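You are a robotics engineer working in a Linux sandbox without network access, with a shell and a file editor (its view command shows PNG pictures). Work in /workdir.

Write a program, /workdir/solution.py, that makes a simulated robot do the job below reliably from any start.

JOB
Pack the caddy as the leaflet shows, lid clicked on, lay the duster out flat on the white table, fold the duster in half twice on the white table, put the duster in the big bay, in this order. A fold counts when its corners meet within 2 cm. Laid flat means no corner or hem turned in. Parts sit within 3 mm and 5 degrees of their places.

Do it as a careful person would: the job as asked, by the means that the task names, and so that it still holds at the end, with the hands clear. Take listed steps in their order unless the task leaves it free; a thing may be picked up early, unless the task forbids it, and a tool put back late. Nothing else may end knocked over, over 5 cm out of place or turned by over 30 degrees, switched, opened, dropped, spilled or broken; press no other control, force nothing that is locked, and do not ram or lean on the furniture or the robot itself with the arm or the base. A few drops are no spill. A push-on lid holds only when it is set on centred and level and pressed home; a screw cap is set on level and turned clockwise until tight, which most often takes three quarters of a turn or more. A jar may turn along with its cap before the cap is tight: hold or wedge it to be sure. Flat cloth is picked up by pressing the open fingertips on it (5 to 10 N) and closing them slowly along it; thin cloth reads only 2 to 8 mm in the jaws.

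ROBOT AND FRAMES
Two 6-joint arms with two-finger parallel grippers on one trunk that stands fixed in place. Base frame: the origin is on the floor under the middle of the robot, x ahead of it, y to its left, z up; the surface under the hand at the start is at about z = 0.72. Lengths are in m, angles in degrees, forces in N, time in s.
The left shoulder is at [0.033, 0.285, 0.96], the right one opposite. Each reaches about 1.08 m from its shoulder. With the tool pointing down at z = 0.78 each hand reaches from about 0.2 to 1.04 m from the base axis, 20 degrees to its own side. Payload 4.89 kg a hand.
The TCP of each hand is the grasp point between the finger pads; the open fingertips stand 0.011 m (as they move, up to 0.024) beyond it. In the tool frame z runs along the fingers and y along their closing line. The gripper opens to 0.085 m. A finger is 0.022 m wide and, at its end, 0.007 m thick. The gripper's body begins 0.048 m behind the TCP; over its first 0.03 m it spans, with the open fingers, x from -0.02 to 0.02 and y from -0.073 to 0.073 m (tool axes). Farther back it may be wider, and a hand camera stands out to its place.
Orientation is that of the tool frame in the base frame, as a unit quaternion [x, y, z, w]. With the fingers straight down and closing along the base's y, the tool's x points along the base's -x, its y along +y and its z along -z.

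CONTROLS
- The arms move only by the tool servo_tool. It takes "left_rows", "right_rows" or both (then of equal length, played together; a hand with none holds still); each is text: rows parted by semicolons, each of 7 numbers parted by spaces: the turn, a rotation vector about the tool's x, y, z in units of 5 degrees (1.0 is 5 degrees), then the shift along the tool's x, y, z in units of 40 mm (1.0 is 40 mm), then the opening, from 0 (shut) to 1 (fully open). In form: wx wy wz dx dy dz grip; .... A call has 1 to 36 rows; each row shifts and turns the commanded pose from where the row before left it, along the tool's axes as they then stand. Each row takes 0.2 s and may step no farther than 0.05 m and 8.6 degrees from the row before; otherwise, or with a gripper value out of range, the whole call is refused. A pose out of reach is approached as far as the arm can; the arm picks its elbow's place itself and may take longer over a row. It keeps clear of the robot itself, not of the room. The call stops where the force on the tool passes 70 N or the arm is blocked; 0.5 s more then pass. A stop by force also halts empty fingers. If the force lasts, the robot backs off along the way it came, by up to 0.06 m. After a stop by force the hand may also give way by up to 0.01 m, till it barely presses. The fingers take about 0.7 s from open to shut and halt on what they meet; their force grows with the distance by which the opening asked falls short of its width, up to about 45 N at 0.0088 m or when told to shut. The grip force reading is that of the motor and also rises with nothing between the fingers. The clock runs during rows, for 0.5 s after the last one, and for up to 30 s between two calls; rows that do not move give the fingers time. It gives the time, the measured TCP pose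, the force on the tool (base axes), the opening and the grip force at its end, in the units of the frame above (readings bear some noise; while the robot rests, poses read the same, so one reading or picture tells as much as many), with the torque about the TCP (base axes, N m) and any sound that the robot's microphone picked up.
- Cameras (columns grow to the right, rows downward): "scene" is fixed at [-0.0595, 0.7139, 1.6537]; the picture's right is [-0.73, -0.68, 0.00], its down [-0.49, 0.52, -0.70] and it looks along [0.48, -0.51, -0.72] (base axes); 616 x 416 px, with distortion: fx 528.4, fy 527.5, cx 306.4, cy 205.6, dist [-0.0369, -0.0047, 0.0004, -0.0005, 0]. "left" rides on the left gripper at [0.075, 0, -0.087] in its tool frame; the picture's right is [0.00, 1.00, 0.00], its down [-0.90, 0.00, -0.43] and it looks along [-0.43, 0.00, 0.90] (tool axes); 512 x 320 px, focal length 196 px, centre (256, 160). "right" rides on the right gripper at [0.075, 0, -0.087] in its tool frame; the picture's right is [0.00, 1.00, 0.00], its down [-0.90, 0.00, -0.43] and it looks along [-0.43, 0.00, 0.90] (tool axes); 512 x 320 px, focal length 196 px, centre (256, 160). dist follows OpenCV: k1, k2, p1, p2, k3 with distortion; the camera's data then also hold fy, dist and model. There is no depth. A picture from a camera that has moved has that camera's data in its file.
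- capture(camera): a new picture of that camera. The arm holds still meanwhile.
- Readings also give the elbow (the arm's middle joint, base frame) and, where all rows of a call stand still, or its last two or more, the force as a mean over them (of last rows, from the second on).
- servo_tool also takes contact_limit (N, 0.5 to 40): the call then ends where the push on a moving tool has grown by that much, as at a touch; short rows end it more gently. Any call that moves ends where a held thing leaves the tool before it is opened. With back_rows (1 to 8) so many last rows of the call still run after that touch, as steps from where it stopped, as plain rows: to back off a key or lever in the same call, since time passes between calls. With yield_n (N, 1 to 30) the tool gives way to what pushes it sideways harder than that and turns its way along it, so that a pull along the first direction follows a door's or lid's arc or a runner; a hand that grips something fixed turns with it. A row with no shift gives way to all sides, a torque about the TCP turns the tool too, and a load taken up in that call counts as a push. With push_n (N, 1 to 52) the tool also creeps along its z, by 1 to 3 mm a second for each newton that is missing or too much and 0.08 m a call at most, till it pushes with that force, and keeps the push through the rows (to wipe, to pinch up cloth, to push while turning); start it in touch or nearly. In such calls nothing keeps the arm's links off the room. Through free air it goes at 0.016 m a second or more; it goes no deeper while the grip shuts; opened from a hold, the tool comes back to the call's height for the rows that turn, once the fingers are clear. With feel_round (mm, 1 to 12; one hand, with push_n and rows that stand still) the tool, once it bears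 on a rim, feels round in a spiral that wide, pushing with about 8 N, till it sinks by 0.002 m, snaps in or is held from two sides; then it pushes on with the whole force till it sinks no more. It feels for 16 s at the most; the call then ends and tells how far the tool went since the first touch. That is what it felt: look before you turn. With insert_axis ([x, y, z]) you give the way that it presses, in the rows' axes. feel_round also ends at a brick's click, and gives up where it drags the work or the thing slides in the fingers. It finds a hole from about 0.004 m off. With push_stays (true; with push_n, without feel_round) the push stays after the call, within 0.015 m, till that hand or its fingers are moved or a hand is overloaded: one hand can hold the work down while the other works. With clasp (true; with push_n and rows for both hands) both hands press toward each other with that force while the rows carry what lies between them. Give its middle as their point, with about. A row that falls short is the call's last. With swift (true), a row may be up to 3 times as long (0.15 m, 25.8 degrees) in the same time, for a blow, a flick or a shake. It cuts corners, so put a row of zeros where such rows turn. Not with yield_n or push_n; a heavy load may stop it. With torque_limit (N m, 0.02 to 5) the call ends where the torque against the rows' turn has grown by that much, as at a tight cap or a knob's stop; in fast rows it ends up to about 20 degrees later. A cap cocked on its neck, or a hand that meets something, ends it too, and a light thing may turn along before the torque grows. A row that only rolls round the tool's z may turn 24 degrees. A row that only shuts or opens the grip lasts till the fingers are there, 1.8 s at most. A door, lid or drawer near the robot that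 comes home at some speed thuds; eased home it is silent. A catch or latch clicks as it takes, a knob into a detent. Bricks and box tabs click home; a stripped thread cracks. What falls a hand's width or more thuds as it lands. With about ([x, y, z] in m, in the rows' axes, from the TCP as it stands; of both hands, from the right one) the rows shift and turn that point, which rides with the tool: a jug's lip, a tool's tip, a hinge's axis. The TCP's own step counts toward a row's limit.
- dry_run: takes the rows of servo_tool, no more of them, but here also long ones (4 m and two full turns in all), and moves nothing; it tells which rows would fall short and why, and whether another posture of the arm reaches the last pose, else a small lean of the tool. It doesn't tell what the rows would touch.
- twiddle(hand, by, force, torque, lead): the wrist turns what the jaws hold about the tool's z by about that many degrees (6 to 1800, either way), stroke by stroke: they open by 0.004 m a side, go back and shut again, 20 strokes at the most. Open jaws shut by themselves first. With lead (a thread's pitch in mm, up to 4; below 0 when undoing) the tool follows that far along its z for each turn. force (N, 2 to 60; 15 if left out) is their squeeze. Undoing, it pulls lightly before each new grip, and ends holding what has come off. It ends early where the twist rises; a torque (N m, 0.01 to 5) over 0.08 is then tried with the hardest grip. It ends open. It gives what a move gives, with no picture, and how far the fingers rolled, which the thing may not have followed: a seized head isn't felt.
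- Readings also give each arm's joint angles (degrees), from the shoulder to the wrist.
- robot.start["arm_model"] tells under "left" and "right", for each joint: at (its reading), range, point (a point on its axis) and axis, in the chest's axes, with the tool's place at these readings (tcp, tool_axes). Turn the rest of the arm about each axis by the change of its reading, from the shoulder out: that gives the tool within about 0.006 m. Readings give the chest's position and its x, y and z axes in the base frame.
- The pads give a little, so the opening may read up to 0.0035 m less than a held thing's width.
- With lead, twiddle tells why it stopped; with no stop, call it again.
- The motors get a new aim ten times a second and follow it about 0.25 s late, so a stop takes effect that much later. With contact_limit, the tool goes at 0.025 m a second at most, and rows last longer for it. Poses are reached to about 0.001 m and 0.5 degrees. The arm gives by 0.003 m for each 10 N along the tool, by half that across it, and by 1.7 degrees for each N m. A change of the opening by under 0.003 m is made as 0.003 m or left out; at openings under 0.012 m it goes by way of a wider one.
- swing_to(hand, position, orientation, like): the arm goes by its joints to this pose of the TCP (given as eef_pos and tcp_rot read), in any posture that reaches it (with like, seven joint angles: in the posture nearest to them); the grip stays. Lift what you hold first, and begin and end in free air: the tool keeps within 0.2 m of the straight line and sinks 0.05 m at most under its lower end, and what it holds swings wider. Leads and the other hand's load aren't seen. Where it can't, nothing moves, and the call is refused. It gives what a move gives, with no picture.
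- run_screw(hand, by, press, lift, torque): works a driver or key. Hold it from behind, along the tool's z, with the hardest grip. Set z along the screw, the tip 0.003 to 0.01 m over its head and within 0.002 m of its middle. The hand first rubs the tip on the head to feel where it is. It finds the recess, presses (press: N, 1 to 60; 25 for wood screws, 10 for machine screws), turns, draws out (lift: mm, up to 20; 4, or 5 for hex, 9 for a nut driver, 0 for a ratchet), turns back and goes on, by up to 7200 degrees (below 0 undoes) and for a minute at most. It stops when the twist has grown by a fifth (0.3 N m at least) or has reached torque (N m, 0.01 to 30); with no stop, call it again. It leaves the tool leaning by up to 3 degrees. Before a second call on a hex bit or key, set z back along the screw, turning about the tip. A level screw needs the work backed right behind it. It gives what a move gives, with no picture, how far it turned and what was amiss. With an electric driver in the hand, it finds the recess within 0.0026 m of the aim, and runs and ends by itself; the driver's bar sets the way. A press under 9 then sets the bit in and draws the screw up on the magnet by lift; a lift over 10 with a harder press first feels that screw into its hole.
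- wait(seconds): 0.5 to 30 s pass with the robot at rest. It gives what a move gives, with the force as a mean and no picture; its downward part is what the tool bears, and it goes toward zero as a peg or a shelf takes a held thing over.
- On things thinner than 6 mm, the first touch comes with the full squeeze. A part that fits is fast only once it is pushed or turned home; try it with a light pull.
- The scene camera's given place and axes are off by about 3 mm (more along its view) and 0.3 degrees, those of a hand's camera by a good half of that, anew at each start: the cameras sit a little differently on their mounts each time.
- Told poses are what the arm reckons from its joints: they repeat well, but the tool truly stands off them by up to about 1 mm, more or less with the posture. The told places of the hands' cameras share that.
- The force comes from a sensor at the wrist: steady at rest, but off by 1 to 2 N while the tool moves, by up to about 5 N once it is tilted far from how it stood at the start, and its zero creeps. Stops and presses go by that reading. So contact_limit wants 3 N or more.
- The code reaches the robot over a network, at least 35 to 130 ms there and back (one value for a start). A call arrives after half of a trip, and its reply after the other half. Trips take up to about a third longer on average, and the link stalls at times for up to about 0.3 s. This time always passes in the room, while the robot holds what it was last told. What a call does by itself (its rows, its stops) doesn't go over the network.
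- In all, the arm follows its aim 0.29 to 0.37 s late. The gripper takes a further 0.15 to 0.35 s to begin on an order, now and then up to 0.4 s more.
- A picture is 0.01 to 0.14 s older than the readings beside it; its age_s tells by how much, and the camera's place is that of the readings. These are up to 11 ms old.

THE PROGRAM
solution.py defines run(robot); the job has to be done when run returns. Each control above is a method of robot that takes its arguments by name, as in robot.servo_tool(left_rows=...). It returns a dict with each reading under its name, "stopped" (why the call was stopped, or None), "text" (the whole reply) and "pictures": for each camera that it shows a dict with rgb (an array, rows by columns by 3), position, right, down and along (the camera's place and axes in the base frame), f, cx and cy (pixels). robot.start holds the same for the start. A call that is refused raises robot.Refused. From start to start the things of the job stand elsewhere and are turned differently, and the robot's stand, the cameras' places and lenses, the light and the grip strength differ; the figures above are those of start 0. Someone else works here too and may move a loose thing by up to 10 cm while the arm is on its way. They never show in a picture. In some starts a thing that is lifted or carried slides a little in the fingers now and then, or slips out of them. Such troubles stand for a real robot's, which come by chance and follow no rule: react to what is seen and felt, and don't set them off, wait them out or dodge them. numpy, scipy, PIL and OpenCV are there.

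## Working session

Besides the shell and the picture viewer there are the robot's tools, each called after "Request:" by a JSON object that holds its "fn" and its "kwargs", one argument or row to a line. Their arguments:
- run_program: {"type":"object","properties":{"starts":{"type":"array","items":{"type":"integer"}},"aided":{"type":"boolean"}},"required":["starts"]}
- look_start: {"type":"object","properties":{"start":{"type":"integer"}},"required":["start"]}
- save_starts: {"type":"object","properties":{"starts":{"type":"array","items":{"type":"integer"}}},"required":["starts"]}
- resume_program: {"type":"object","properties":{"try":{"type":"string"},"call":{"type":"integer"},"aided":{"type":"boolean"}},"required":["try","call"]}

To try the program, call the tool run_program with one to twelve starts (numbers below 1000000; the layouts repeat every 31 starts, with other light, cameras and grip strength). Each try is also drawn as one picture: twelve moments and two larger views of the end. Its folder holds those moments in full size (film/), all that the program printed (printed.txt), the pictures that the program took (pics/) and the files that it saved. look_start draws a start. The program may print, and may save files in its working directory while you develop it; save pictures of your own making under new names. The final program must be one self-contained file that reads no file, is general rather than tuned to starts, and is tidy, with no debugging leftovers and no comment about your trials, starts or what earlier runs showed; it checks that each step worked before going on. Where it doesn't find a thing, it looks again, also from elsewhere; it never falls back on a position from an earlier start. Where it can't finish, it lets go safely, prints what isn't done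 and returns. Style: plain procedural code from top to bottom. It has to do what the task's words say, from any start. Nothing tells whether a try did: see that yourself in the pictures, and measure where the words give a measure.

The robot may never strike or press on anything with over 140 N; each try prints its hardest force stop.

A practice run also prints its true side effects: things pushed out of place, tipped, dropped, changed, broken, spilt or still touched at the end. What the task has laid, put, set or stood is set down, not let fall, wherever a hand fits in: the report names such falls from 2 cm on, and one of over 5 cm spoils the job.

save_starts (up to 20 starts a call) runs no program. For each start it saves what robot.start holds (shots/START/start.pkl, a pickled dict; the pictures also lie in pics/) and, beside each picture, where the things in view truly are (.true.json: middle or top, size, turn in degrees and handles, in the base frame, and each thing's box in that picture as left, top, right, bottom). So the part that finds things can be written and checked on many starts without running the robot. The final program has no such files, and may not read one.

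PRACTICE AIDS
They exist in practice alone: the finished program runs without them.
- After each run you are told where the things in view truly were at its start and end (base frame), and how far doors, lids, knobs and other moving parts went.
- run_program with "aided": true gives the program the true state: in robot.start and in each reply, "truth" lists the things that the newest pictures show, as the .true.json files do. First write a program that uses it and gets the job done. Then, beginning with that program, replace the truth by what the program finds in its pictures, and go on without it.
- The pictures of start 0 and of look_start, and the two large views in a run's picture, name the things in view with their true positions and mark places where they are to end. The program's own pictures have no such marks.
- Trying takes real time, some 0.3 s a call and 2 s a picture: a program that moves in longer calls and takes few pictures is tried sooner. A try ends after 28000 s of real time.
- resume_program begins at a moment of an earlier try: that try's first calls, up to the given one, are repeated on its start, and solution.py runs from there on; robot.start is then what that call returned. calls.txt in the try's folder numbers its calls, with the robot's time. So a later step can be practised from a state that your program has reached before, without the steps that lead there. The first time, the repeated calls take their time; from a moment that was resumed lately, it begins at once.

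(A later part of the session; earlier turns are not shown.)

```bash
cd /workdir; cat src/e_duster_look.py; sed -n 1,330p src/f_duster.py
```

```text
# ---------------------------------------------------------------- seeing the duster

DUSTER_SIDE = 0.33
CLOTH_Z = TABLE_Z + 0.002


def yellowness(colour):
    """About 0 on the table and 1 on the duster."""
    red, green, blue = np.moveaxis(colour, -1, 0)
    depth = (green - blue) / (green + blue + 0.05)
    hue = (red - green) / np.maximum(red - blue, 0.02)
    return np.clip(depth / 0.6, 0, 1) * np.clip((0.5 - hue) / 0.1, 0, 1)


def duster_outline(views, middle, half=0.36, z=CLOTH_Z, enough=0.4):
    """The duster's outline on the table as points 1 mm apart, anticlockwise; None if it does not show."""
    grid = make_grid(middle - half, middle + half, 0.001)
    least, seen = np.ones(grid["shape"], np.float32), np.zeros(grid["shape"], bool)
    for view in views:
        colour, shown = from_above(view, grid, z)
        least = np.where(shown, np.minimum(least, yellowness(colour)), least)
        seen |= shown
    mask = (cv2.GaussianBlur(least * seen, (0, 0), 1.0) > enough).astype(np.uint8)
    contours = cv2.findContours(mask, cv2.RETR_EXTERNAL, cv2.CHAIN_APPROX_NONE)[0]
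    if not contours or max(map(cv2.contourArea, contours)) < 14000 * half:
        return None
    contour = max(contours, key=cv2.contourArea)
    points = ndimage.gaussian_filter1d(grid_places(grid, contour[:, 0, ::-1]), 1.5, axis=0, mode="wrap")
    points = points if signed_area(points) > 0 else points[::-1]
    closed = np.vstack([points, points[:1]])
    run = np.concatenate([[0], np.cumsum(np.linalg.norm(np.diff(closed, axis=0), axis=1))])
    return np.stack([np.interp(np.arange(0, run[-1], 0.001), run, c) for c in closed.T], 1)


def signed_area(points):
    following = np.roll(points, -1, axis=0)
    return 0.5 * float(np.sum(points[:, 0] * following[:, 1] - points[:, 1] * following[:, 0]))


def fit_line(points):
    """A line's middle, its direction from the first point to the last, and the worst misfit."""
    middle = points.mean(0)
    direction = np.linalg.svd(points - middle, full_matrices=False)[2][0]
    direction = direction * np.sign(direction @ (points[-1] - points[0]))
    return middle, direction, float(np.abs((points - middle) @ leftward(direction)).max())


def crossing(a, along_a, b, along_b):
    return a + along_a * ((b - a) @ leftward(along_b)) / (along_a @ leftward(along_b))


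def outline_corners(outline):
    """The outline's points that jut out, each with its angle, its bluntness and its two hems."""
    count = len(outline)
    before, after = np.roll(outline, 16, axis=0) - outline, np.roll(outline, -16, axis=0) - outline
    angles = np.degrees(np.arctan2(after[:, 0] * before[:, 1] - after[:, 1] * before[:, 0], (after * before).sum(1))) % 360
    corners = []
    for i in np.flatnonzero((angles == ndimage.minimum_filter1d(angles, 25, mode="wrap")) & (angles < 150)):
        sides = [outline[(i + way * np.arange(min(320, count // 2))) % count] for way in (1, -1)]
        lines = [fit_line(side[4:28]) for side in sides]
        angle = (heading(lines[1][1]) - heading(lines[0][1])) % 360
        if not 15 < angle < 160:
            continue
        tip = crossing(*lines[0][:2], *lines[1][:2])
        hems = [next((n for n in range(20, len(side), 5) if fit_line(side[4:n])[2] > 0.0025), len(side)) / 1000 for side in sides]
        corners.append({"index": i, "point": outline[i], "tip": tip, "angle": angle, "out": -unit(lines[0][1] + lines[1][1]),
                        "blunt": float(np.linalg.norm(outline - tip, axis=1).min()), "crooked": max(lines[0][2], lines[1][2]),
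                        "hems": hems, "ways": [lines[0][1], lines[1][1]]})
    return corners


def fit_sheet(outline):
    """The four-sided figure that the outline follows, and how far the cloth falls short of it."""
    box = cv2.boxPoints(cv2.minAreaRect(outline.astype(np.float32))).astype(float)
    corners = box if signed_area(box) > 0 else box[::-1]
    for band in (0.03, 0.012, 0.006):
        lines = []
        for a, b in zip(corners, np.roll(corners, -1, axis=0)):
            along, across = (outline - a) @ unit(b - a) / length(b - a), (outline - a) @ leftward(unit(b - a))
            near = (along > 0.1) & (along < 0.9) & (np.abs(across) < band)
            lines.append(fit_line(outline[near][np.argsort(along[near])])[:2] if near.sum() > 30 else (a, unit(b - a)))
        fitted = np.array([crossing(*lines[i - 1], *lines[i]) for i in range(4)])
        if np.abs(fitted - corners).max() < 0.04:
            corners = fitted
    following = np.roll(corners, -1, axis=0)
    hems = [a + np.linspace(0.15, 0.85, 30)[:, None] * (b - a) for a, b in zip(corners, following)]
    return {"corners": corners, "middle": corners.mean(0), "sides": np.linalg.norm(following - corners, axis=1),
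            "area": signed_area(outline), "outline": outline,
            "tips": np.array([outline[np.argmax(outline @ out)] + 0.003 * out for out in map(unit, corners - corners.mean(0))]),
            "corner gaps": np.array([np.linalg.norm(outline - c, axis=1).min() for c in corners]),
            "hem gaps": np.array([np.linalg.norm(outline[:, None] - hem, axis=2).min(0).max() for hem in hems])}


# ---------------------------------------------------------------- pinching cloth
# A grip tells where the inner finger pins the cloth ("at"), which way the outer one stands ("out"), how far
# from it ("gap") and how much lower ("step"). The outer finger then ploughs the edge up against the inner one.

BITE, TOP_BITE = 0.045, 0.028
INSET = 0.022
CORNER_INSET = 0.012
LAYER = 0.0009
PLEAT_TURNS = [(1.0, 0.8, 0.55, 0.32, 0.2), (1.0, 0.68, 0.43, 0.2)]


def edge_grip(edge, out, layers, overhang=0.012, bite=BITE):
    """A grip on an edge. With an overhang below zero both fingers stand on the cloth and take its top layer only."""
    gap = min(0.08, bite + max(overhang, 0.006))
    return {"at": edge + out * (overhang - gap), "out": out, "gap": gap, "step": LAYER * layers * (overhang > 0)}


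def pleat_grip(middle, out, gap):
    """A grip with both fingers on the cloth, wide enough to raise a pleat of all its layers with the ridge at a place."""
    return {"at": middle - out * gap / 2, "out": out, "gap": gap, "step": PLEAT_STEP, "pleat": True}


def jaws_over(p, grip, gap):
    """A hand turned as at p and open by gap over a grip."""
    tilt = np.clip(math.degrees(grip["step"] / (gap + 0.007)), -6, 8)
    return tips_pose(grip["at"] + grip["out"] * gap / 2, grip.get("floor", TABLE_Z) + 0.008, p[3], p[4:] - grip["out"] * tilt, gap)


def sweep(hand, p, grip, first, last, stride, tilt=0.0):
    """The rows that change the opening while the inner finger stands still. The jaws lag the arm by a row."""
    gaps = np.linspace(first, last, round(abs(last - first) / stride) + 1)
    off = where(hand) - jaws_over(p, grip, first) - np.append(np.zeros(4), grip["out"] * tilt)
    return [(jaws_over(p, grip, lagging) + off, gap) for lagging, gap in zip(gaps, [*gaps[1:], last])]


def outer_share(hand, grip):
    """How much of a hand's push on the cloth its outer finger bears."""
    push, torque = np.array([force(hand), now[hand + "_torque"]]) - now["unloaded", hand]
    torque -= np.cross(tips(hand) - where(hand)[:3], push)
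    share = 0.5 - torque[:2] @ leftward(grip["out"]) / max(push[2], 4.0) / (width(hand) + 0.007)
    log("SHARE", hand, width(hand), grip["step"], share, push)  # dev
    return share


def press_evenly(robot, hand, p, grip):
    """Set the open fingertips down and tilt the hand till both bear. Gives the grip with the step that was felt."""
    gap, start = grip["gap"], jaws_over(p, grip, grip["gap"])
    go(robot, {hand: [raised(start, 0.03), start]}, opening=gap, speed=0.15, rest=1)
    now["unloaded", hand] = np.array([force(hand), now[hand + "_torque"]])
    path = [(start, gap)] * 6
    for _ in range(7):
        play(robot, {hand: path}, push_n=grip.get("push", PINCH_PUSH), push_stays=True)
        lacking = (PLEAT_SHARE if "pleat" in grip else SHARE) - outer_share(hand, grip)
        if abs(lacking) < 0.13:
            break
        tilted = dict(grip, step=grip["step"] + float(np.clip(lacking * 0.0016, -0.001, 0.001)))
        path = [(where(hand) + jaws_over(p, tilted, gap) - jaws_over(p, grip, gap), gap)] * 3
        grip = grip if "pleat" in grip else tilted
    return grip


def in_turns(robot, poses, grips, marks):
    """Take the jaws of the hands that press on the cloth through these shares of their gaps, by turns, so that it is not skewed.

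    In a pleat the moving finger must bear the more, or it slides over the cloth and the ridge comes to lie off its place."""
    for turn_ in range(max(map(len, marks)) - 1):
        for (hand, grip), shares in zip(grips.items(), marks):
            if turn_ + 1 < len(shares):
                first, last = np.minimum(FULL_OPEN, grip["gap"] * np.array(shares[turn_:turn_ + 2]))
                tilt = np.clip((PLEAT_LATER - outer_share(hand, grip)) * first * PLEAT_GAIN, -0.3, 0.5) if turn_ else 0.0
                play(robot, {hand: sweep(hand, poses[hand], grip, first, last, 0.004, tilt)}, push_n=grip.get("push", PINCH_PUSH), push_stays=True)


def pinch(robot, poses, grips):
    """Shut the jaws of the hands that press on the cloth; on a pleat the last of the way with the push taken off."""
    in_turns(robot, poses, grips, PLEAT_TURNS if len(grips) == 2 else [(1.0, 0.0)])
    move(robot, {hand: tips_pose(tips(hand), max(TABLE_Z + 0.008, tips(hand)[2] + 0.003), p[3], p[4:], 0.0)
                 for hand, p in poses.items() if hand in grips}, rest=1)
    set_jaws(robot, grips, 0.0)
    for hand, grip in grips.items(): log("PINCH", hand, grip["gap"], grip["step"], poses[hand][4:], width(hand)); snap(robot, hand)  # dev
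    if min(width(hand) for hand in grips) < 0.0008:
        raise Trouble("the pinch did not take")


def undo_pleat(robot, lay):
    """Press a pleat that both hands have just raised on the table again, and open the jaws along the cloth."""
    for hand in lay["grips"]:
        play(robot, {hand: [(where(hand), 0.0)] * 6}, push_n=PINCH_PUSH, push_stays=True)
    in_turns(robot, lay["poses"], lay["grips"], [(0.0, 0.25, 0.6, 0.85, 1.04), (0.0, 0.42, 0.75, 1.04)])
    go(robot, {hand: leaned_to_reach(hand, raised(where(hand), 0.06)) for hand in HANDS}, 0.03)


def stroke_flat(robot, hand, p, stroke):
    """Set one fingertip down to pin the cloth, and open the jaws so that the other strokes it outward."""
    start = raised(jaws_over(p, stroke, 0.013), 0.001)
    go(robot, {hand: [leaned_to_reach(hand, at_height(start, where(hand)[2])), raised(start, 0.025), start]}, opening=0.013, speed=0.15, rest=1)
    play(robot, {hand: [(start, 0.013)] * 5}, push_n=STROKE_PUSH, push_stays=True)
    play(robot, {hand: sweep(hand, p, stroke, 0.013, stroke["gap"], 0.005)}, push_n=STROKE_PUSH)
    go(robot, {hand: leaned_to_reach(hand, raised(where(hand), 0.05))}, 0.03)
    snap(robot, hand)  # dev


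def stroke_over(place, out, gap=0.084):
    """A stroke whose moving finger sets out just behind a place."""
    return {"at": place - out * STROKE_BACK, "out": out, "gap": gap, "step": STROKE_STEP}


def uncurl(robot, hand, p, grip):
    """Raise a low pleat behind a tip that curls up, and draw it out again: that bends the crease back."""
    grip = press_evenly(robot, hand, p, grip)
    in_turns(robot, {hand: p}, {hand: grip}, [(1.0, 0.5, 1.15)])
    go(robot, {hand: leaned_to_reach(hand, raised(where(hand), 0.05))}, 0.03)
    snap(robot, hand)  # dev


def with_either_hand(robot, work, grip):
    """Do work at a grip with the hand that can best do it, the other out of its way. Tells whether one could."""
    options = []
    for hand in HANDS:
        for yaw in wrap(heading(grip["out"]) - 90, 180) + np.array([-180, 0, 180]):
            p = level_pose(hand, grip["at"], TABLE_Z + 0.008, yaw, 0.0, (0.0, 0.0), grip["out"] * 0.05)
            if p is not None and hands_clear({hand: jaws_over(p, grip, grip["gap"])}, grip["gap"]):
                options.append((abs(yaw) / 180 + length(p[4:]) / 20 + length(p[:3] - where(hand)[:3]), hand, p))
    for _, hand, p in sorted(options, key=lambda option: option[0]):
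        stations = approach({hand: p})
        if arms_can(robot, stations + [{hand: p}]):
            go(robot, routes_of(stations), 0.02)
            work(robot, hand, p, grip)
            return True
    return False


# ---------------------------------------------------------------- laying cloth
# A lay takes one grip a hand and carries the cloth along a route till the grips' middle is at a goal.
# Each station of the route gives the share of the way and of the spin, a distance back from there and a height.
# The cloth trails under the outer fingers, so that the pinched edge falls forward when it is let go.

def hanging_route(hang, run):
    top = hang + 0.025
    return [(0.0, 0.0, 0.8 * top), (0.34, 0.34 * run, top), (0.67, 0.67 * run, top), (1.0, run, top), (1.0, 0.65 * run, 0.75 * top)]


def combing_route(hang, goal, low):
    """Down beside the table's near edge and up over it, which combs out whatever is turned under."""
    run = goal[0] - now["edge"] + 0.045
    return hanging_route(hang, run)[:4] + [(1.0, run, low), (1.0, run - 0.09, low), (1.0, 0.05, min(low, 0.035))]


def stroke_way(lay, hand):
    out = spun(lay["grips"][hand]["out"], lay["spin"])
    return out * math.copysign(1.0, out @ lay["way"])


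def lay_poses(lay, share=1.0, back=0.0, height=0.008):
    """The hands' poses at a station; near the floor their fingertips are level, and a pose out of reach is None."""
    middle, poses = lay["middle"] + (lay["goal"] - lay["middle"]) * share - lay["way"] * back, {}
    for hand, offset in lay["offsets"].items():
        offset = spun(offset, lay["spin"] * share)
        spot, lean = (middle + offset, lay["floor"] + height, lay["poses"][hand][3] + lay["spin"] * share), -unit(offset) * lay["apart"]
        if height < 0.02:
            poses[hand] = level_pose(hand, *spot, 0.0, lean, stroke_way(lay, hand) * 0.025)
        else:
            p = tips_pose(*spot, leaned_to_reach(hand, tips_pose(*spot, lean, 0.0))[4:], 0.0)
            poses[hand] = p if reachable(hand, p) else None
    return poses


def stations_of(lay):
    """The poses at all the stations of a lay, or None if any is out of reach."""
    stations = [lay_poses(lay, *station) for station in lay["route"] + [(1.0, 0.014, 0.016), (1.0, 0.0, 0.008)]]
    return stations if all(p is not None for station in stations for p in station.values()) else None


def span_of(lay):
    return 2 * max(map(length, lay["offsets"].values()))


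def with_span(lay, span):
    return dict(lay, offsets={hand: unit(offset) * span / 2 for hand, offset in lay["offsets"].items()})


def slackened(lay, by):
    """The lay with the hands a little nearer to each other, if they can reach that."""
    slack = with_span(lay, max(0.0, span_of(lay) - by))
    return slack if stations_of(slack) else lay


def on_clear_table(places):
    return grid_sample(*now["clear"], places).min() > 0.5


def hands_clear(poses, gap, beside=()):
    """Whether hands at these poses are clear of the things on the table and of each other."""
    balls = [gripper_balls(p, gap) for p in poses.values()]
    if len(balls) == 2:
        (left, left_radii), (right, right_radii) = balls
        if (np.linalg.norm(left[:, None] - right, axis=2) - left_radii[:, None] - right_radii).min() < 0.012:
            return False
    return all(clearance(*hand, beside) > 0.006 for hand in balls)


def plan_lay(grips, spin, way, goal, route, **details):
    """Plan a lay that turns the cloth by spin and ends going along way. Gives None where the arms cannot do it."""
    middle = np.mean([grip["at"] for grip in grips.values()], axis=0)
    offsets = {hand: grip["at"] - middle for hand, grip in grips.items()}
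    lay = {"grips": grips, "middle": middle, "offsets": offsets, "spin": wrap(spin), "way": way, "goal": goal, "route": route,
           "floor": TABLE_Z, "into": (), "apart": 0.0, "stroke": 0.084, "poses": {}, "cost": 0.0, **details}
    if len(grips) == 2:
        line = wrap(heading(offsets["left"]) - 90)
        if abs(line) > 110 or abs(line + lay["spin"]) > 110:
            return None
        lay["apart"], lay["cost"] = float(np.interp(span_of(lay), [0.07, 0.14, 0.22], [17, 8, 0])), abs(line) / 90
    for hand, grip in grips.items():
        options = []
        for yaw in wrap(heading(grip["out"]) - 90, 180) + np.array([-180, 0, 180]):
            start = level_pose(hand, grip["at"], TABLE_Z + 0.008, yaw, 0.0, -unit(offsets[hand]) * lay["apart"], grip["out"] * grip["gap"] * 0.6)
            end = None if start is None else lay_poses(dict(lay, poses={hand: start}, offsets={hand: offsets[hand]}))[hand]
            if end is not None and toward(yaw) @ offsets[hand] <= max(0.0, span_of(lay) - 0.1):
                options.append((max(abs(yaw), abs(end[3])) / 180 + (length(start[4:]) + length(end[4:])) / 25, start))
        if not options or not ("floor" in grip or on_clear_table([grip["at"], grip["at"] + grip["out"] * (grip["gap"] + 0.006)])):
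            return None
        cost, lay["poses"][hand] = min(options, key=lambda option: option[0])
        lay["cost"] += cost
    stations = stations_of(lay)
    opened = {hand: jaws_over(p, grips[hand], grips[hand]["gap"]) for hand, p in lay["poses"].items()}
    if stations and hands_clear(opened, BITE + 0.02, lay["into"]) and all(hands_clear(station, 0.03, lay["into"]) for station in stations):
        return lay
    return None


def routes_of(stations):
    return {hand: [station[hand] for station in stations] for hand in stations[0]}


def approach(poses):
    """The stations that bring the hands over these poses; an idle hand goes to rest."""
    return [{hand: leaned_to_reach(hand, at_height(where(hand), max(0.92, where(hand)[2]))) for hand in HANDS},
            {hand: leaned_to_reach(hand, at_height(poses[hand], 0.92)) if hand in poses else rest_pose(hand) for hand in HANDS},
            {hand: raised(poses[hand], 0.05) if hand in poses else rest_pose(hand) for hand in HANDS}]


def arms_can(robot, stations):
    """Ask the robot whether its arms get through these stations."""
    rows = {}
    for hand in HANDS:
        route = [station.get(hand, rest_pose(hand)) for station in stations]
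        route = [where(hand)] + [p for a, b in zip(route, route[1:]) for p in (a, (a + b) / 2)] + route[-1:]
        rows[hand + "_rows"] = ";".join(row_text(a, b, 0.04) for a, b in zip(route, route[1:]))
    try:
        return "fall short" not in robot.dry_run(**rows)["text"]
    except robot.Refused:
        return False


def take_hold(robot, lays):
    """Pinch the cloth for the cheapest of these lays that the arms can do, and give that lay."""
    lays = sorted((lay for lay in lays if lay), key=lambda lay: lay["cost"])
    lay = next((lay for lay in lays[:14] if arms_can(robot, approach(lay["poses"]) + [lay["poses"]] + stations_of(lay))), None)
    if lay is None:
        raise Trouble("the duster is out of reach")
    log_lay(lay)  # dev
    now["opening"].update({hand: grip["gap"] for hand, grip in lay["grips"].items()})
    go(robot, routes_of(approach(lay["poses"])), 0.02)
    together = all("pleat" in grip for grip in lay["grips"].values())
    for hands in [list(lay["grips"])] if together else [[hand] for hand in lay["grips"]]:
        pinch(robot, lay["poses"], {hand: press_evenly(robot, hand, lay["poses"][hand], lay["grips"][hand]) for hand in hands})
    return lay


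def carry_through(robot, stations, speed=0.15, within=0.04):
    go(robot, routes_of(stations), within, speed=speed, rest=2)
    if min(width(hand) for hand in stations[0]) < 0.0005:
        raise Trouble("the duster slipped")


def let_go(robot, lay):
    """Open the jaws forward, lift them off, and stroke each pinched edge flat."""
    ends = {hand: where(hand) for hand in lay["grips"]}
    places = {hand: {"at": tips(hand)[:2], "out": stroke_way(lay, hand), "step": 0.0} for hand in ends}
    for hand in ends: snap(robot, hand)  # dev
    play(robot, {hand: sweep(hand, p, places[hand], 0.0, 0.04, 0.008) for hand, p in ends.items()})
    go(robot, {hand: leaned_to_reach(hand, raised(where(hand), 0.05)) for hand in ends}, 0.03)
    for hand in ends: snap(robot, hand)  # dev
    for hand, place in places.items():
        if 0 < span_of(lay) < 0.25:
            go(robot, {other: leaned_to_reach(other, shifted(raised(p, 0.06), unit((p - ends[hand])[:2]) * 0.1)) for other, p in ends.items()}, 0.03)
        stroke_flat(robot, hand, ends[hand], dict(stroke_over(place["at"], place["out"], lay["stroke"]), floor=lay["floor"]))


def tip_over(robot, lay):
    """Open the jaws forward and lay the pleat that stands in them down with the rear fingers."""
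    ends = {hand: where(hand) for hand in lay["grips"]}
    places = {hand: {"at": tips(hand)[:2], "out": stroke_way(lay, hand), "step": 0.0} for hand in ends}
    for hand in ends: snap(robot, hand)  # dev
    play(robot, {hand: sweep(hand, p, places[hand], 0.0, 0.04, 0.008) for hand, p in ends.items()})
    arc = [(0.0, 0.014), (0.011, 0.013), (0.02, 0.006), (0.024, -0.003)]
    go(robot, {hand: [raised(shifted(where(hand), places[hand]["out"] * ahead), up) for ahead, up in arc] for hand in ends}, 0.02, speed=0.04, rest=1)
    go(robot, {hand: leaned_to_reach(hand, raised(where(hand), 0.06)) for hand in ends}, 0.03)
    for hand in ends: snap(robot, hand)  # dev


def drop_everything(robot):
    """Put down whatever cloth is held, and lift the hands."""
    holding = [hand for hand in HANDS if 0.0005 < width(hand) and now["opening"][hand] < 0.001]
    if any(tips(hand)[2] > TABLE_Z + 0.04 for hand in holding):
        way = now["spot"] + [0.12, 0.0] - np.mean([tips(hand)[:2] for hand in holding], axis=0)
        routes = {hand: [where(hand), leaned_to_reach(hand, shifted(where(hand), way))] if hand in holding else
                  [leaned_to_reach(hand, at_height(where(hand), max(0.92, where(hand)[2]))), rest_pose(hand)] for hand in HANDS}
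        move(robot, routes, speed=0.15)
        move(robot, {hand: where(hand) + [-0.22, 0, min(0.0, TABLE_Z + 0.018 - tips(hand)[2]), 0, 0, 0] for hand in holding}, speed=0.15)
        now["duster"] = now["spot"]
    set_jaws(robot, HANDS, 0.06, 2)
    move(robot, {hand: leaned_to_reach(hand, at_height(where(hand), max(0.86, where(hand)[2]))) for hand in HANDS})


# ---------------------------------------------------------------- laying the duster out

def overhead(robot, spot, height=0.5, yaw=0.0, slant=0.0, hand="right"):
    routes = {other: viewpoint(hand, spot, height, yaw, slant) if other == hand else rest_pose(other) for other in HANDS}
    go(robot, {other: [leaned_to_reach(other, at_height(where(other), max(where(other)[2], min(p[2], 0.92)))), p] for other, p in routes.items()},
       0.03, opening=FULL_OPEN, rest=2)
    return snap(robot, hand)


def find_work_spot(robot):
    """Note where the white table is clear, and the middle of a clear stretch that is as near to both arms as can be."""
    caddy = now["places"]["caddy"][:2]
    grid = make_grid(caddy + [-0.45, -1.0], caddy + [0.55, -0.13], 0.005)
```

```bash
cd /workdir; sed -n 330,640p src/f_duster.py
```

```text
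    grid = make_grid(caddy + [-0.45, -1.0], caddy + [0.55, -0.13], 0.005)
    clear = np.zeros(grid["shape"], bool)
    for ahead in (-0.08, 0.16):
        colour, seen = from_above(overhead(robot, caddy + [ahead, -0.46]), grid, TABLE_Z)
        white = (np.abs(depth_and_hue(colour)[0]) < 0.13) & (colour.mean(-1) > 0.45)
        clear |= seen & (white | ndimage.binary_dilation(yellowness(colour) > 0.5, iterations=3))
    clear = ndimage.binary_fill_holes(clear) & ~ndimage.binary_opening(~clear, iterations=2)
    now["heap"], now["clear"] = None, (grid, clear)
    for room in ((84, 88), (80, 80), (72, 72)):
        spots = grid_places(grid)[ndimage.minimum_filter(clear, room, mode="constant")]
        if len(spots):
            now["spot"] = now["duster"] = spots[np.argmin(np.linalg.norm(spots - [0.47, 0.1], axis=1))]
            line = now["spot"] - np.outer(np.arange(0.0, 0.5, 0.002), [1.0, 0.0])
            now["edge"] = np.median([line[np.argmax(grid_sample(grid, clear, line + [0.0, aside]) < 0.5), 0] for aside in (-0.15, 0.0, 0.15)])
            log("SPOT", now["edge"] - TRUTH.get("white table", {"top": [0, 0]})["top"][0] + 0.304, now["spot"], now["spot"] - TRUTH.get("white table", {"top": [0, 0]})["top"][:2], room)  # dev
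            return
    raise Trouble("there is no room on the table for the duster")


def shows_whole(view, outline):
    rim = with_height(outline + 0.008 * np.array([unit(point) for point in outline - outline.mean(0)]), CLOTH_Z)
    return sample(view["free"], project(view, rim)).min() > 0.99


def look_at_duster(robot, yaw=0.0, slant=0.0, nearest=0.49):
    """The duster's outline, seen whole from above if that can be had."""
    outline = None
    for height in (nearest, nearest + 0.03, 0.6):
        view = now["view"] = overhead(robot, now["duster"], height, yaw, slant)
        outline = duster_outline([view], now["duster"], 0.45)
        if outline is not None:
            now["duster"] = (outline.min(0) + outline.max(0)) / 2
            if shows_whole(view, outline):
                break
    if outline is None:
        raise Trouble("the duster is not to be seen")
    return outline


def corner_doubt(corner):
    """Near 0 for a clean corner of the duster; larger where it looks more like the end of a fold."""
    return abs(corner["angle"] - 90) / 20 + corner["blunt"] / 0.004 + corner["crooked"] / 0.002


def outline_grip(outline, near, out, top_only):
    """A grip where a line through `near` along `out` leaves the outline."""
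    aside, ahead = np.abs((outline - near) @ leftward(out)), (outline - near) @ out
    edge, farthest = [ahead[(aside < half) & (np.abs(ahead) < 0.07)].max(initial=-0.02) for half in (0.0015, 0.012)]
    return edge_grip(near + out * edge, out, 1, *((-0.01, TOP_BITE) if top_only else (farthest - edge + 0.01,)))


def hem_ends(outline, corner, way):
    """From a corner, the point of the outline that is farthest along one of its hems, and how good a line the two make."""
    walk = outline[(corner["index"] + way * np.arange(min(480, len(outline) * 2 // 3))) % len(outline)]
    along = fit_line(walk[4:max(60, int(1000 * corner["hems"][way < 0]))])[1]
    forward, inward = (walk - corner["point"]) @ along, (walk - corner["point"]) @ leftward(along) * way
    worth = np.where(np.hypot(forward, inward) < DUSTER_SIDE + 0.012, forward - np.abs(inward), -1.0)
    worth += 0.5 * np.minimum.accumulate(np.minimum(0.0, inward + 0.01 + 0.08 * forward))
    best = int(np.argmax(worth))
    return walk[best], float(worth[best])


def opening_lays(outline, top_only):
    """Two-handed lays by a corner and a point as far as can be along one of its hems."""
    lays, corners = [], outline_corners(outline)
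    for corner in corners:
        for side in (1, -1):
            end, worth = hem_ends(outline, corner, side)
            along, whole = unit(end - corner["point"]), worth > 0.28
            out = -side * leftward(along)
            if not whole and any(other["angle"] < 110 and length(other["point"] - end) < 0.03 for other in corners):
                end = end - along * 0.03
            again = sum(any(length(point - held) < 0.085 for held in now["held"]) for point in (end, corner["point"]))
            cost = corner_doubt(corner) + (DUSTER_SIDE - worth) / 0.05 + (0.0, 0.5, 2.5)[again] - 4 * out @ now["open"]
            if length(end - corner["point"]) < 0.17 or cost > 11:
                continue
            inset = CORNER_INSET if whole else INSET
            grips = [outline_grip(outline, point, out, top_only) for point in (corner["point"] + along * inset, end - along * inset)]
            for left, right in (grips, grips[::-1]):
                ahead = -leftward(unit(left["at"] - right["at"]))
                way = np.array([-math.copysign(1.0, ahead @ out), 0.0])
                goal = now["spot"] + way * (DUSTER_SIDE / 2 - BITE)
                routes = [(combing_route(0.3, goal, 0.11), -COMB_WORTH * (signed_area(outline) / DUSTER_SIDE ** 2))] if way[0] > 0 else []
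                for route, dearer in routes + [(hanging_route(0.3, 0.44 - shorter), shorter / 0.1) for shorter in (0.0, 0.04, 0.08, 0.12, 0.16)]:
                    lay = plan_lay({"left": left, "right": right}, -heading(ahead), way, goal, route, whole=whole)
                    if lay:
                        lays.append(dict(lay, cost=lay["cost"] / 3 + cost + dearer))
                        lays[-1]["note"] = (corner_doubt(corner), worth, top_only, dearer)  # dev
                        if dearer >= 0:
                            break
    return lays


def dragging_lays(outline, top_only):
    """One-handed lays that draw the duster out by a corner, so that the corner opposite trails free."""
    lays, way = [], np.array([0.0, -1.0])
    for corner in outline_corners(outline):
        grip = outline_grip(outline, corner["point"], corner["out"], top_only)
        for twist in (0, 45, -45, 135, -135, 180):
            lay = plan_lay({"right": grip}, heading(way) - heading(-corner["out"]) + twist, way, now["spot"] + way * 0.22, hanging_route(0.42, 0.44))
            if lay:
                jutting = length(corner["point"] - outline.mean(0))
                lays.append(dict(lay, cost=lay["cost"] / 2 + corner_doubt(corner) - jutting / 0.05 + abs(twist) / 90 - 8 * corner["out"] @ now["open"]))
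                lays[-1]["note"] = (corner_doubt(corner), twist, top_only)  # dev
    return lays


def drawn_taut(robot, lay):
    """Part the hands till the hem between them is straight. Gives the lay with the span that leaves it just slack."""
    widest = DUSTER_SIDE - 2 * CORNER_INSET - 0.002 if lay["whole"] else 0.36
    apart = lay_poses(with_span(lay, widest), *lay["route"][3])
    if widest - span_of(lay) < 0.004 or any(p is None for p in apart.values()):
        return lay
    taut = move(robot, apart, speed=0.014, contact_limit=3)
    span = length((tips("left") - tips("right"))[:2]) - 0.008 * bool(taut)
    log("SPAN", span_of(lay), span, taut)  # dev
    wider = dict(with_span(lay, span), goal=lay["goal"] - [0.0, max(0.0, span - 0.3) / 2])
    return wider if stations_of(wider) else lay


def hang_and_lay(robot, lay):
    lay = slackened(lay, 0.003)
    carry_through(robot, stations_of(lay)[:4], 0.18)
    now["duster"] = now["spot"]
    if len(lay["grips"]) == 2:
        lay = drawn_taut(robot, lay)
    carry_through(robot, stations_of(lay)[3:4])
    carry_through(robot, stations_of(lay)[4:], 0.13, 0.008)
    now["held"], now["last way"] = [tips(hand)[:2] for hand in lay["grips"]], lay["way"]
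    let_go(robot, lay)


def is_flat(sheet, leeway=1.0):
    return (np.abs(sheet["sides"] - DUSTER_SIDE).max() < 0.012 * leeway and sheet["corner gaps"].max() < 0.01 * leeway
            and sheet["hem gaps"].max() < 0.007 * leeway and 1 - sheet["area"] / DUSTER_SIDE ** 2 < 0.05 * leeway)


def turned_in(sheet):
    """The places where the outline falls short of the whole square: each with the way out and by how much."""
    corners, outline, places = sheet["corners"], sheet["outline"], []
    for i, (a, b) in enumerate(zip(corners, np.roll(corners, -1, axis=0))):
        out, short = -leftward(unit(b - a)), DUSTER_SIDE - sheet["sides"][[i - 1, i - 3]]
        for share in (0.08, 0.28, 0.5, 0.72, 0.92):
            point = a + share * (b - a)
            near = outline[np.abs((outline - point) @ leftward(out)) < 0.01]
            gap = -((near - point) @ out).max(initial=-0.1)
            places.append((point - out * gap, out, gap + short @ [1 - share, share]))
        if sheet["corner gaps"][i] > 0.009:
            places.append((a - unit(a - sheet["middle"]) * sheet["corner gaps"][i], unit(a - sheet["middle"]), sheet["corner gaps"][i]))
    return [place for place in places if 0.008 < place[2] < 0.07]


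def smooth_out(robot, sheet):
    """Stroke outward where a hem or corner seems turned in, till the sheet is flat or that helps no more. Gives the sheet."""
    tried, idle = [], 0
    while not is_flat(sheet, 1.6) and idle < 1 + (sheet["area"] > 0.93 * DUSTER_SIDE ** 2) and len(tried) < 6:
        options = []
        for edge, out, depth in turned_in(sheet):
            if all(length(edge - other) > 0.06 or out @ way < 0.9 for other, way in tried):
                held = any((edge - place) @ out < 0.08 and out @ now["last way"] > 0.5 for place in now["held"])
                options.append((depth * (1 + held), edge, out, depth))
        if not options:
            break
        _, edge, out, depth = max(options, key=lambda option: option[0])
        tried.append((edge, out))
        log("IRON", edge, out, depth)  # dev
        before = sheet["area"]
        if with_either_hand(robot, stroke_flat, stroke_over(edge - out * (min(depth, 0.05) - 0.004), out)):
            sheet = fit_sheet(look_at_duster(robot))
            log_sheet(sheet)  # dev
        idle = 0 if sheet["area"] > before + 0.0004 else idle + 1
    return sheet


def lay_out_flat(robot):
    """Lay the duster again and again till it is flat; the longer it gets no better, the more freely the grips are chosen."""
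    best, stalled, dragged, nearly, now["held"] = 0.0, 0, False, 0, []
    for _ in range(ROUNDS):
        if now['clock'] > LIMIT: break  # dev
        try:
            sheet = fit_sheet(look_at_duster(robot))
            log_sheet(sheet)  # dev
            if sheet["area"] > 0.84 * DUSTER_SIDE ** 2:
                sheet = smooth_out(robot, sheet)
            if is_flat(sheet, 1.9):
                sheet, nearly = settle_tips(robot), nearly + 1
                if is_flat(sheet, max(1.0, nearly / 3)):
                    return square_up(robot, sheet)
            stalled = 0 if sheet["area"] > best + 0.004 else stalled + 1
            best = max(best - 0.002, sheet["area"])
            heaped = sheet["area"] < 0.075
            top_only = heaped and (stalled % 2 == 1 or now["open"].any())
            dearer = 20 if not heaped else -8 if stalled % 5 in (2, 3) else 20 if dragged else 8 - min(stalled, 2)
            lays = opening_lays(sheet["outline"], top_only)
            lays += [dict(lay, cost=lay["cost"] + dearer) for lay in dragging_lays(sheet["outline"], top_only)]
            lay = take_hold(robot, [dict(lay, cost=lay["cost"] + now["chance"].uniform(0, min(stalled, 4 if heaped else 1.5))) for lay in lays])
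            dragged, now["open"] = len(lay["grips"]) == 1, np.zeros(2)
            hang_and_lay(robot, lay)
        except Trouble as trouble:
            log("TROUBLE", trouble)  # dev
            drop_everything(robot)
    raise Trouble("the duster would not lie flat")


# ---------------------------------------------------------------- folding

def measure_sheet(robot, folds=0):
    """The sheet as seen from two opposite sides. That cancels the error in how the camera sits, and tells how high its tips stand."""
    (first, first_eye), (second, second_eye) = [(fit_sheet(look_at_duster(robot, yaw, 17.0, (0.49, 0.39, 0.27)[folds])), now["view"]["position"])
                                                for yaw in (-90.0, 90.0)]
    order = min((np.roll(np.arange(4), k) for k in range(4)), key=lambda order: length(first["corners"] - second["corners"][order]))
    base = (second_eye - first_eye)[:2] / (first_eye[2] - TABLE_Z)
    heights = (first["tips"] - second["tips"][order]) @ base / (base @ base)
    sheet = dict(first, corners=(first["corners"] + second["corners"][order]) / 2, sides=(first["sides"] + second["sides"][order]) / 2,
                 tips=(first["tips"] + second["tips"][order]) / 2, heights=heights - heights.min(), middle=(first["middle"] + second["middle"]) / 2)
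    log_measure(sheet, heights)  # dev
    return sheet


def settle_tips(robot):
    """Stroke out the tips that fall short, and uncurl those that stand up. Gives the sheet."""
    sheet = measure_sheet(robot)
    for stroking in (True, False, False):
        curled = np.flatnonzero(sheet["corner gaps"] > 0.0105 if stroking else sheet["heights"] > 0.009)
        for i in curled:
            out = unit(sheet["corners"][i] - sheet["middle"])
            tip = sheet["tips"][i] + out * 0.25 * sheet["heights"][i]
            now['uncurl'] = (int(stroking), K(), sheet['middle'])  # dev
            if stroking:
                with_either_hand(robot, stroke_flat, stroke_over(sheet["corners"][i] - out * 2 * sheet["corner gaps"][i], out))
            else:
                with_either_hand(robot, uncurl, pleat_grip(tip - out * 0.046, out, 0.05))
            log_uncurl(tip)  # dev
        if len(curled):
            sheet = measure_sheet(robot)
    return sheet


def square_up(robot, sheet):
    """Draw a skewed sheet out along its shorter diagonal, with a fingertip on either end. Gives the sheet."""
    for _ in range(2):
        diagonals = sheet["corners"][:2] - sheet["corners"][2:]
        shorter = int(np.argmin(np.linalg.norm(diagonals, axis=1)))
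        lacking, way = (length(diagonals[1 - shorter]) - length(diagonals[shorter])) / 2, unit(diagonals[shorter])
        if lacking < SKEW_OK / 2:
            break
        ends, way = sheet["corners"][[shorter, shorter + 2]] + np.outer([-0.04, 0.04], way), way * (lacking * 1.2 + 0.002)
        if way[1] < 0:
            ends, way = ends[::-1], -way
        poses = {hand: level_pose(hand, end, TABLE_Z + 0.008, heading(end - now["shoulder"][hand][:2]), 0.0, (0.0, 0.0), -way) for hand, end in zip(HANDS, ends)}
        if any(p is None for p in poses.values()) or not arms_can(robot, approach(poses) + [poses]):
            break
        log("SQUARE", lacking * 2)  # dev
        go(robot, routes_of(approach(poses)), 0.02, opening=0.0)
        go(robot, poses, speed=0.1, rest=1)
        play(robot, {"left": [(poses["left"], 0.0)] * 5}, push_n=8, push_stays=True)
        play(robot, {"right": [(poses["right"], 0.0)] * 5}, push_n=8, push_stays=True)
        play(robot, {"right": [(shifted(where("right"), -way * share), 0.0) for share in np.linspace(0.15, 1.0, 6)]}, push_n=8)
        go(robot, {hand: leaned_to_reach(hand, raised(where(hand), 0.05)) for hand in HANDS}, 0.03)
        sheet = measure_sheet(robot)
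    return sheet


def folding_lays(sheet, layers, gap):
    """Lays that lift the sheet by both ends of its middle line, so that the halves hang together, and draw them down on the table."""
    corners, lays, hang = sheet["corners"], [], (DUSTER_SIDE - gap) / 2 + 0.008
    middles = (corners + np.roll(corners, -1, axis=0)) / 2
    for i in np.flatnonzero(sheet["sides"] > sheet["sides"].max() - 0.05):
        line, hem = unit(middles[i] - middles[i - 2]), unit(corners[i - 3] - corners[i] + corners[i - 2] - corners[i - 1])
        places = {"left": middles[i] - line * INSET, "right": middles[i - 2] + line * INSET}
        ahead = hem * math.copysign(1.0, -leftward(line) @ hem)
        grips = {hand: pleat_grip(places[hand], ahead, gap) for hand in sorted(HANDS, key=lambda hand: -places[hand] @ now["spine"])}
        curled = sheet["heights"][(corners - sheet["middle"]) @ ahead < 0].max() * (layers == 1)
        for shift in (0.08, 0.04, 0.0):
            for way, dearer in ((toward(0), 0.0), (toward(180), 5.0)):
                centre = now["spot"] - [shift, 0.0]
                if layers == 2:
                    line_of_bay = in_base(now["places"]["caddy"], BAY_MIDDLE)[0] - way[0] * (shift + 0.02)
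                    centre = now["spot"] + [np.clip(line_of_bay - now["spot"][0], -0.11, 0.11), 0.06]
                goal = centre + way * (DUSTER_SIDE / 4 - gap / 2)
                route = combing_route(hang, goal, FOLD_LOW) if way[0] > 0 else hanging_route(hang, 0.24)
                lay = plan_lay(grips, -heading(ahead), way, goal, route, centre=centre)
                if lay:
                    lays.append(dict(lay, cost=lay["cost"] + curled / 0.01 - shift / 0.08 + dearer))
                    lays[-1]["note"] = (shift, dearer, curled)  # dev
    return lays


def fold_in_half(robot, sheet, layers):
    """Fold the sheet and give it as it then lies. The jaws tell whether the pleat holds every layer, and none of them crumpled."""
    for gap in FOLD_GAPS[layers - 1]:
        lay = take_hold(robot, folding_lays(sheet, layers, gap))
        log_halves("pinch", lay, layers)  # dev
        by_spine, by_hems = (width(hand) for hand in lay["grips"])
        if (by_hems > 0.0035 * (layers - 1) and max(by_spine, by_hems) < 0.0033 * layers) or gap == FOLD_GAPS[layers - 1][-1]:
            break
        undo_pleat(robot, lay)
        log_halves("undone", lay, layers)  # dev
        sheet = measure_sheet(robot, layers - 1)
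    lay = slackened(lay, 0.002)
    carry_through(robot, stations_of(lay)[:4])
    log_halves("hang", lay, layers)  # dev
    carry_through(robot, stations_of(lay)[4:], 0.1, 0.008)
    log_halves("land", lay, layers)  # dev
    tip_over(robot, lay)
    log_halves("end", lay, layers)  # dev
    now["spine"], now["open"], now["duster"] = lay["way"], -lay["way"] * (layers == 1), lay["centre"]
    return measure_sheet(robot, layers)
```

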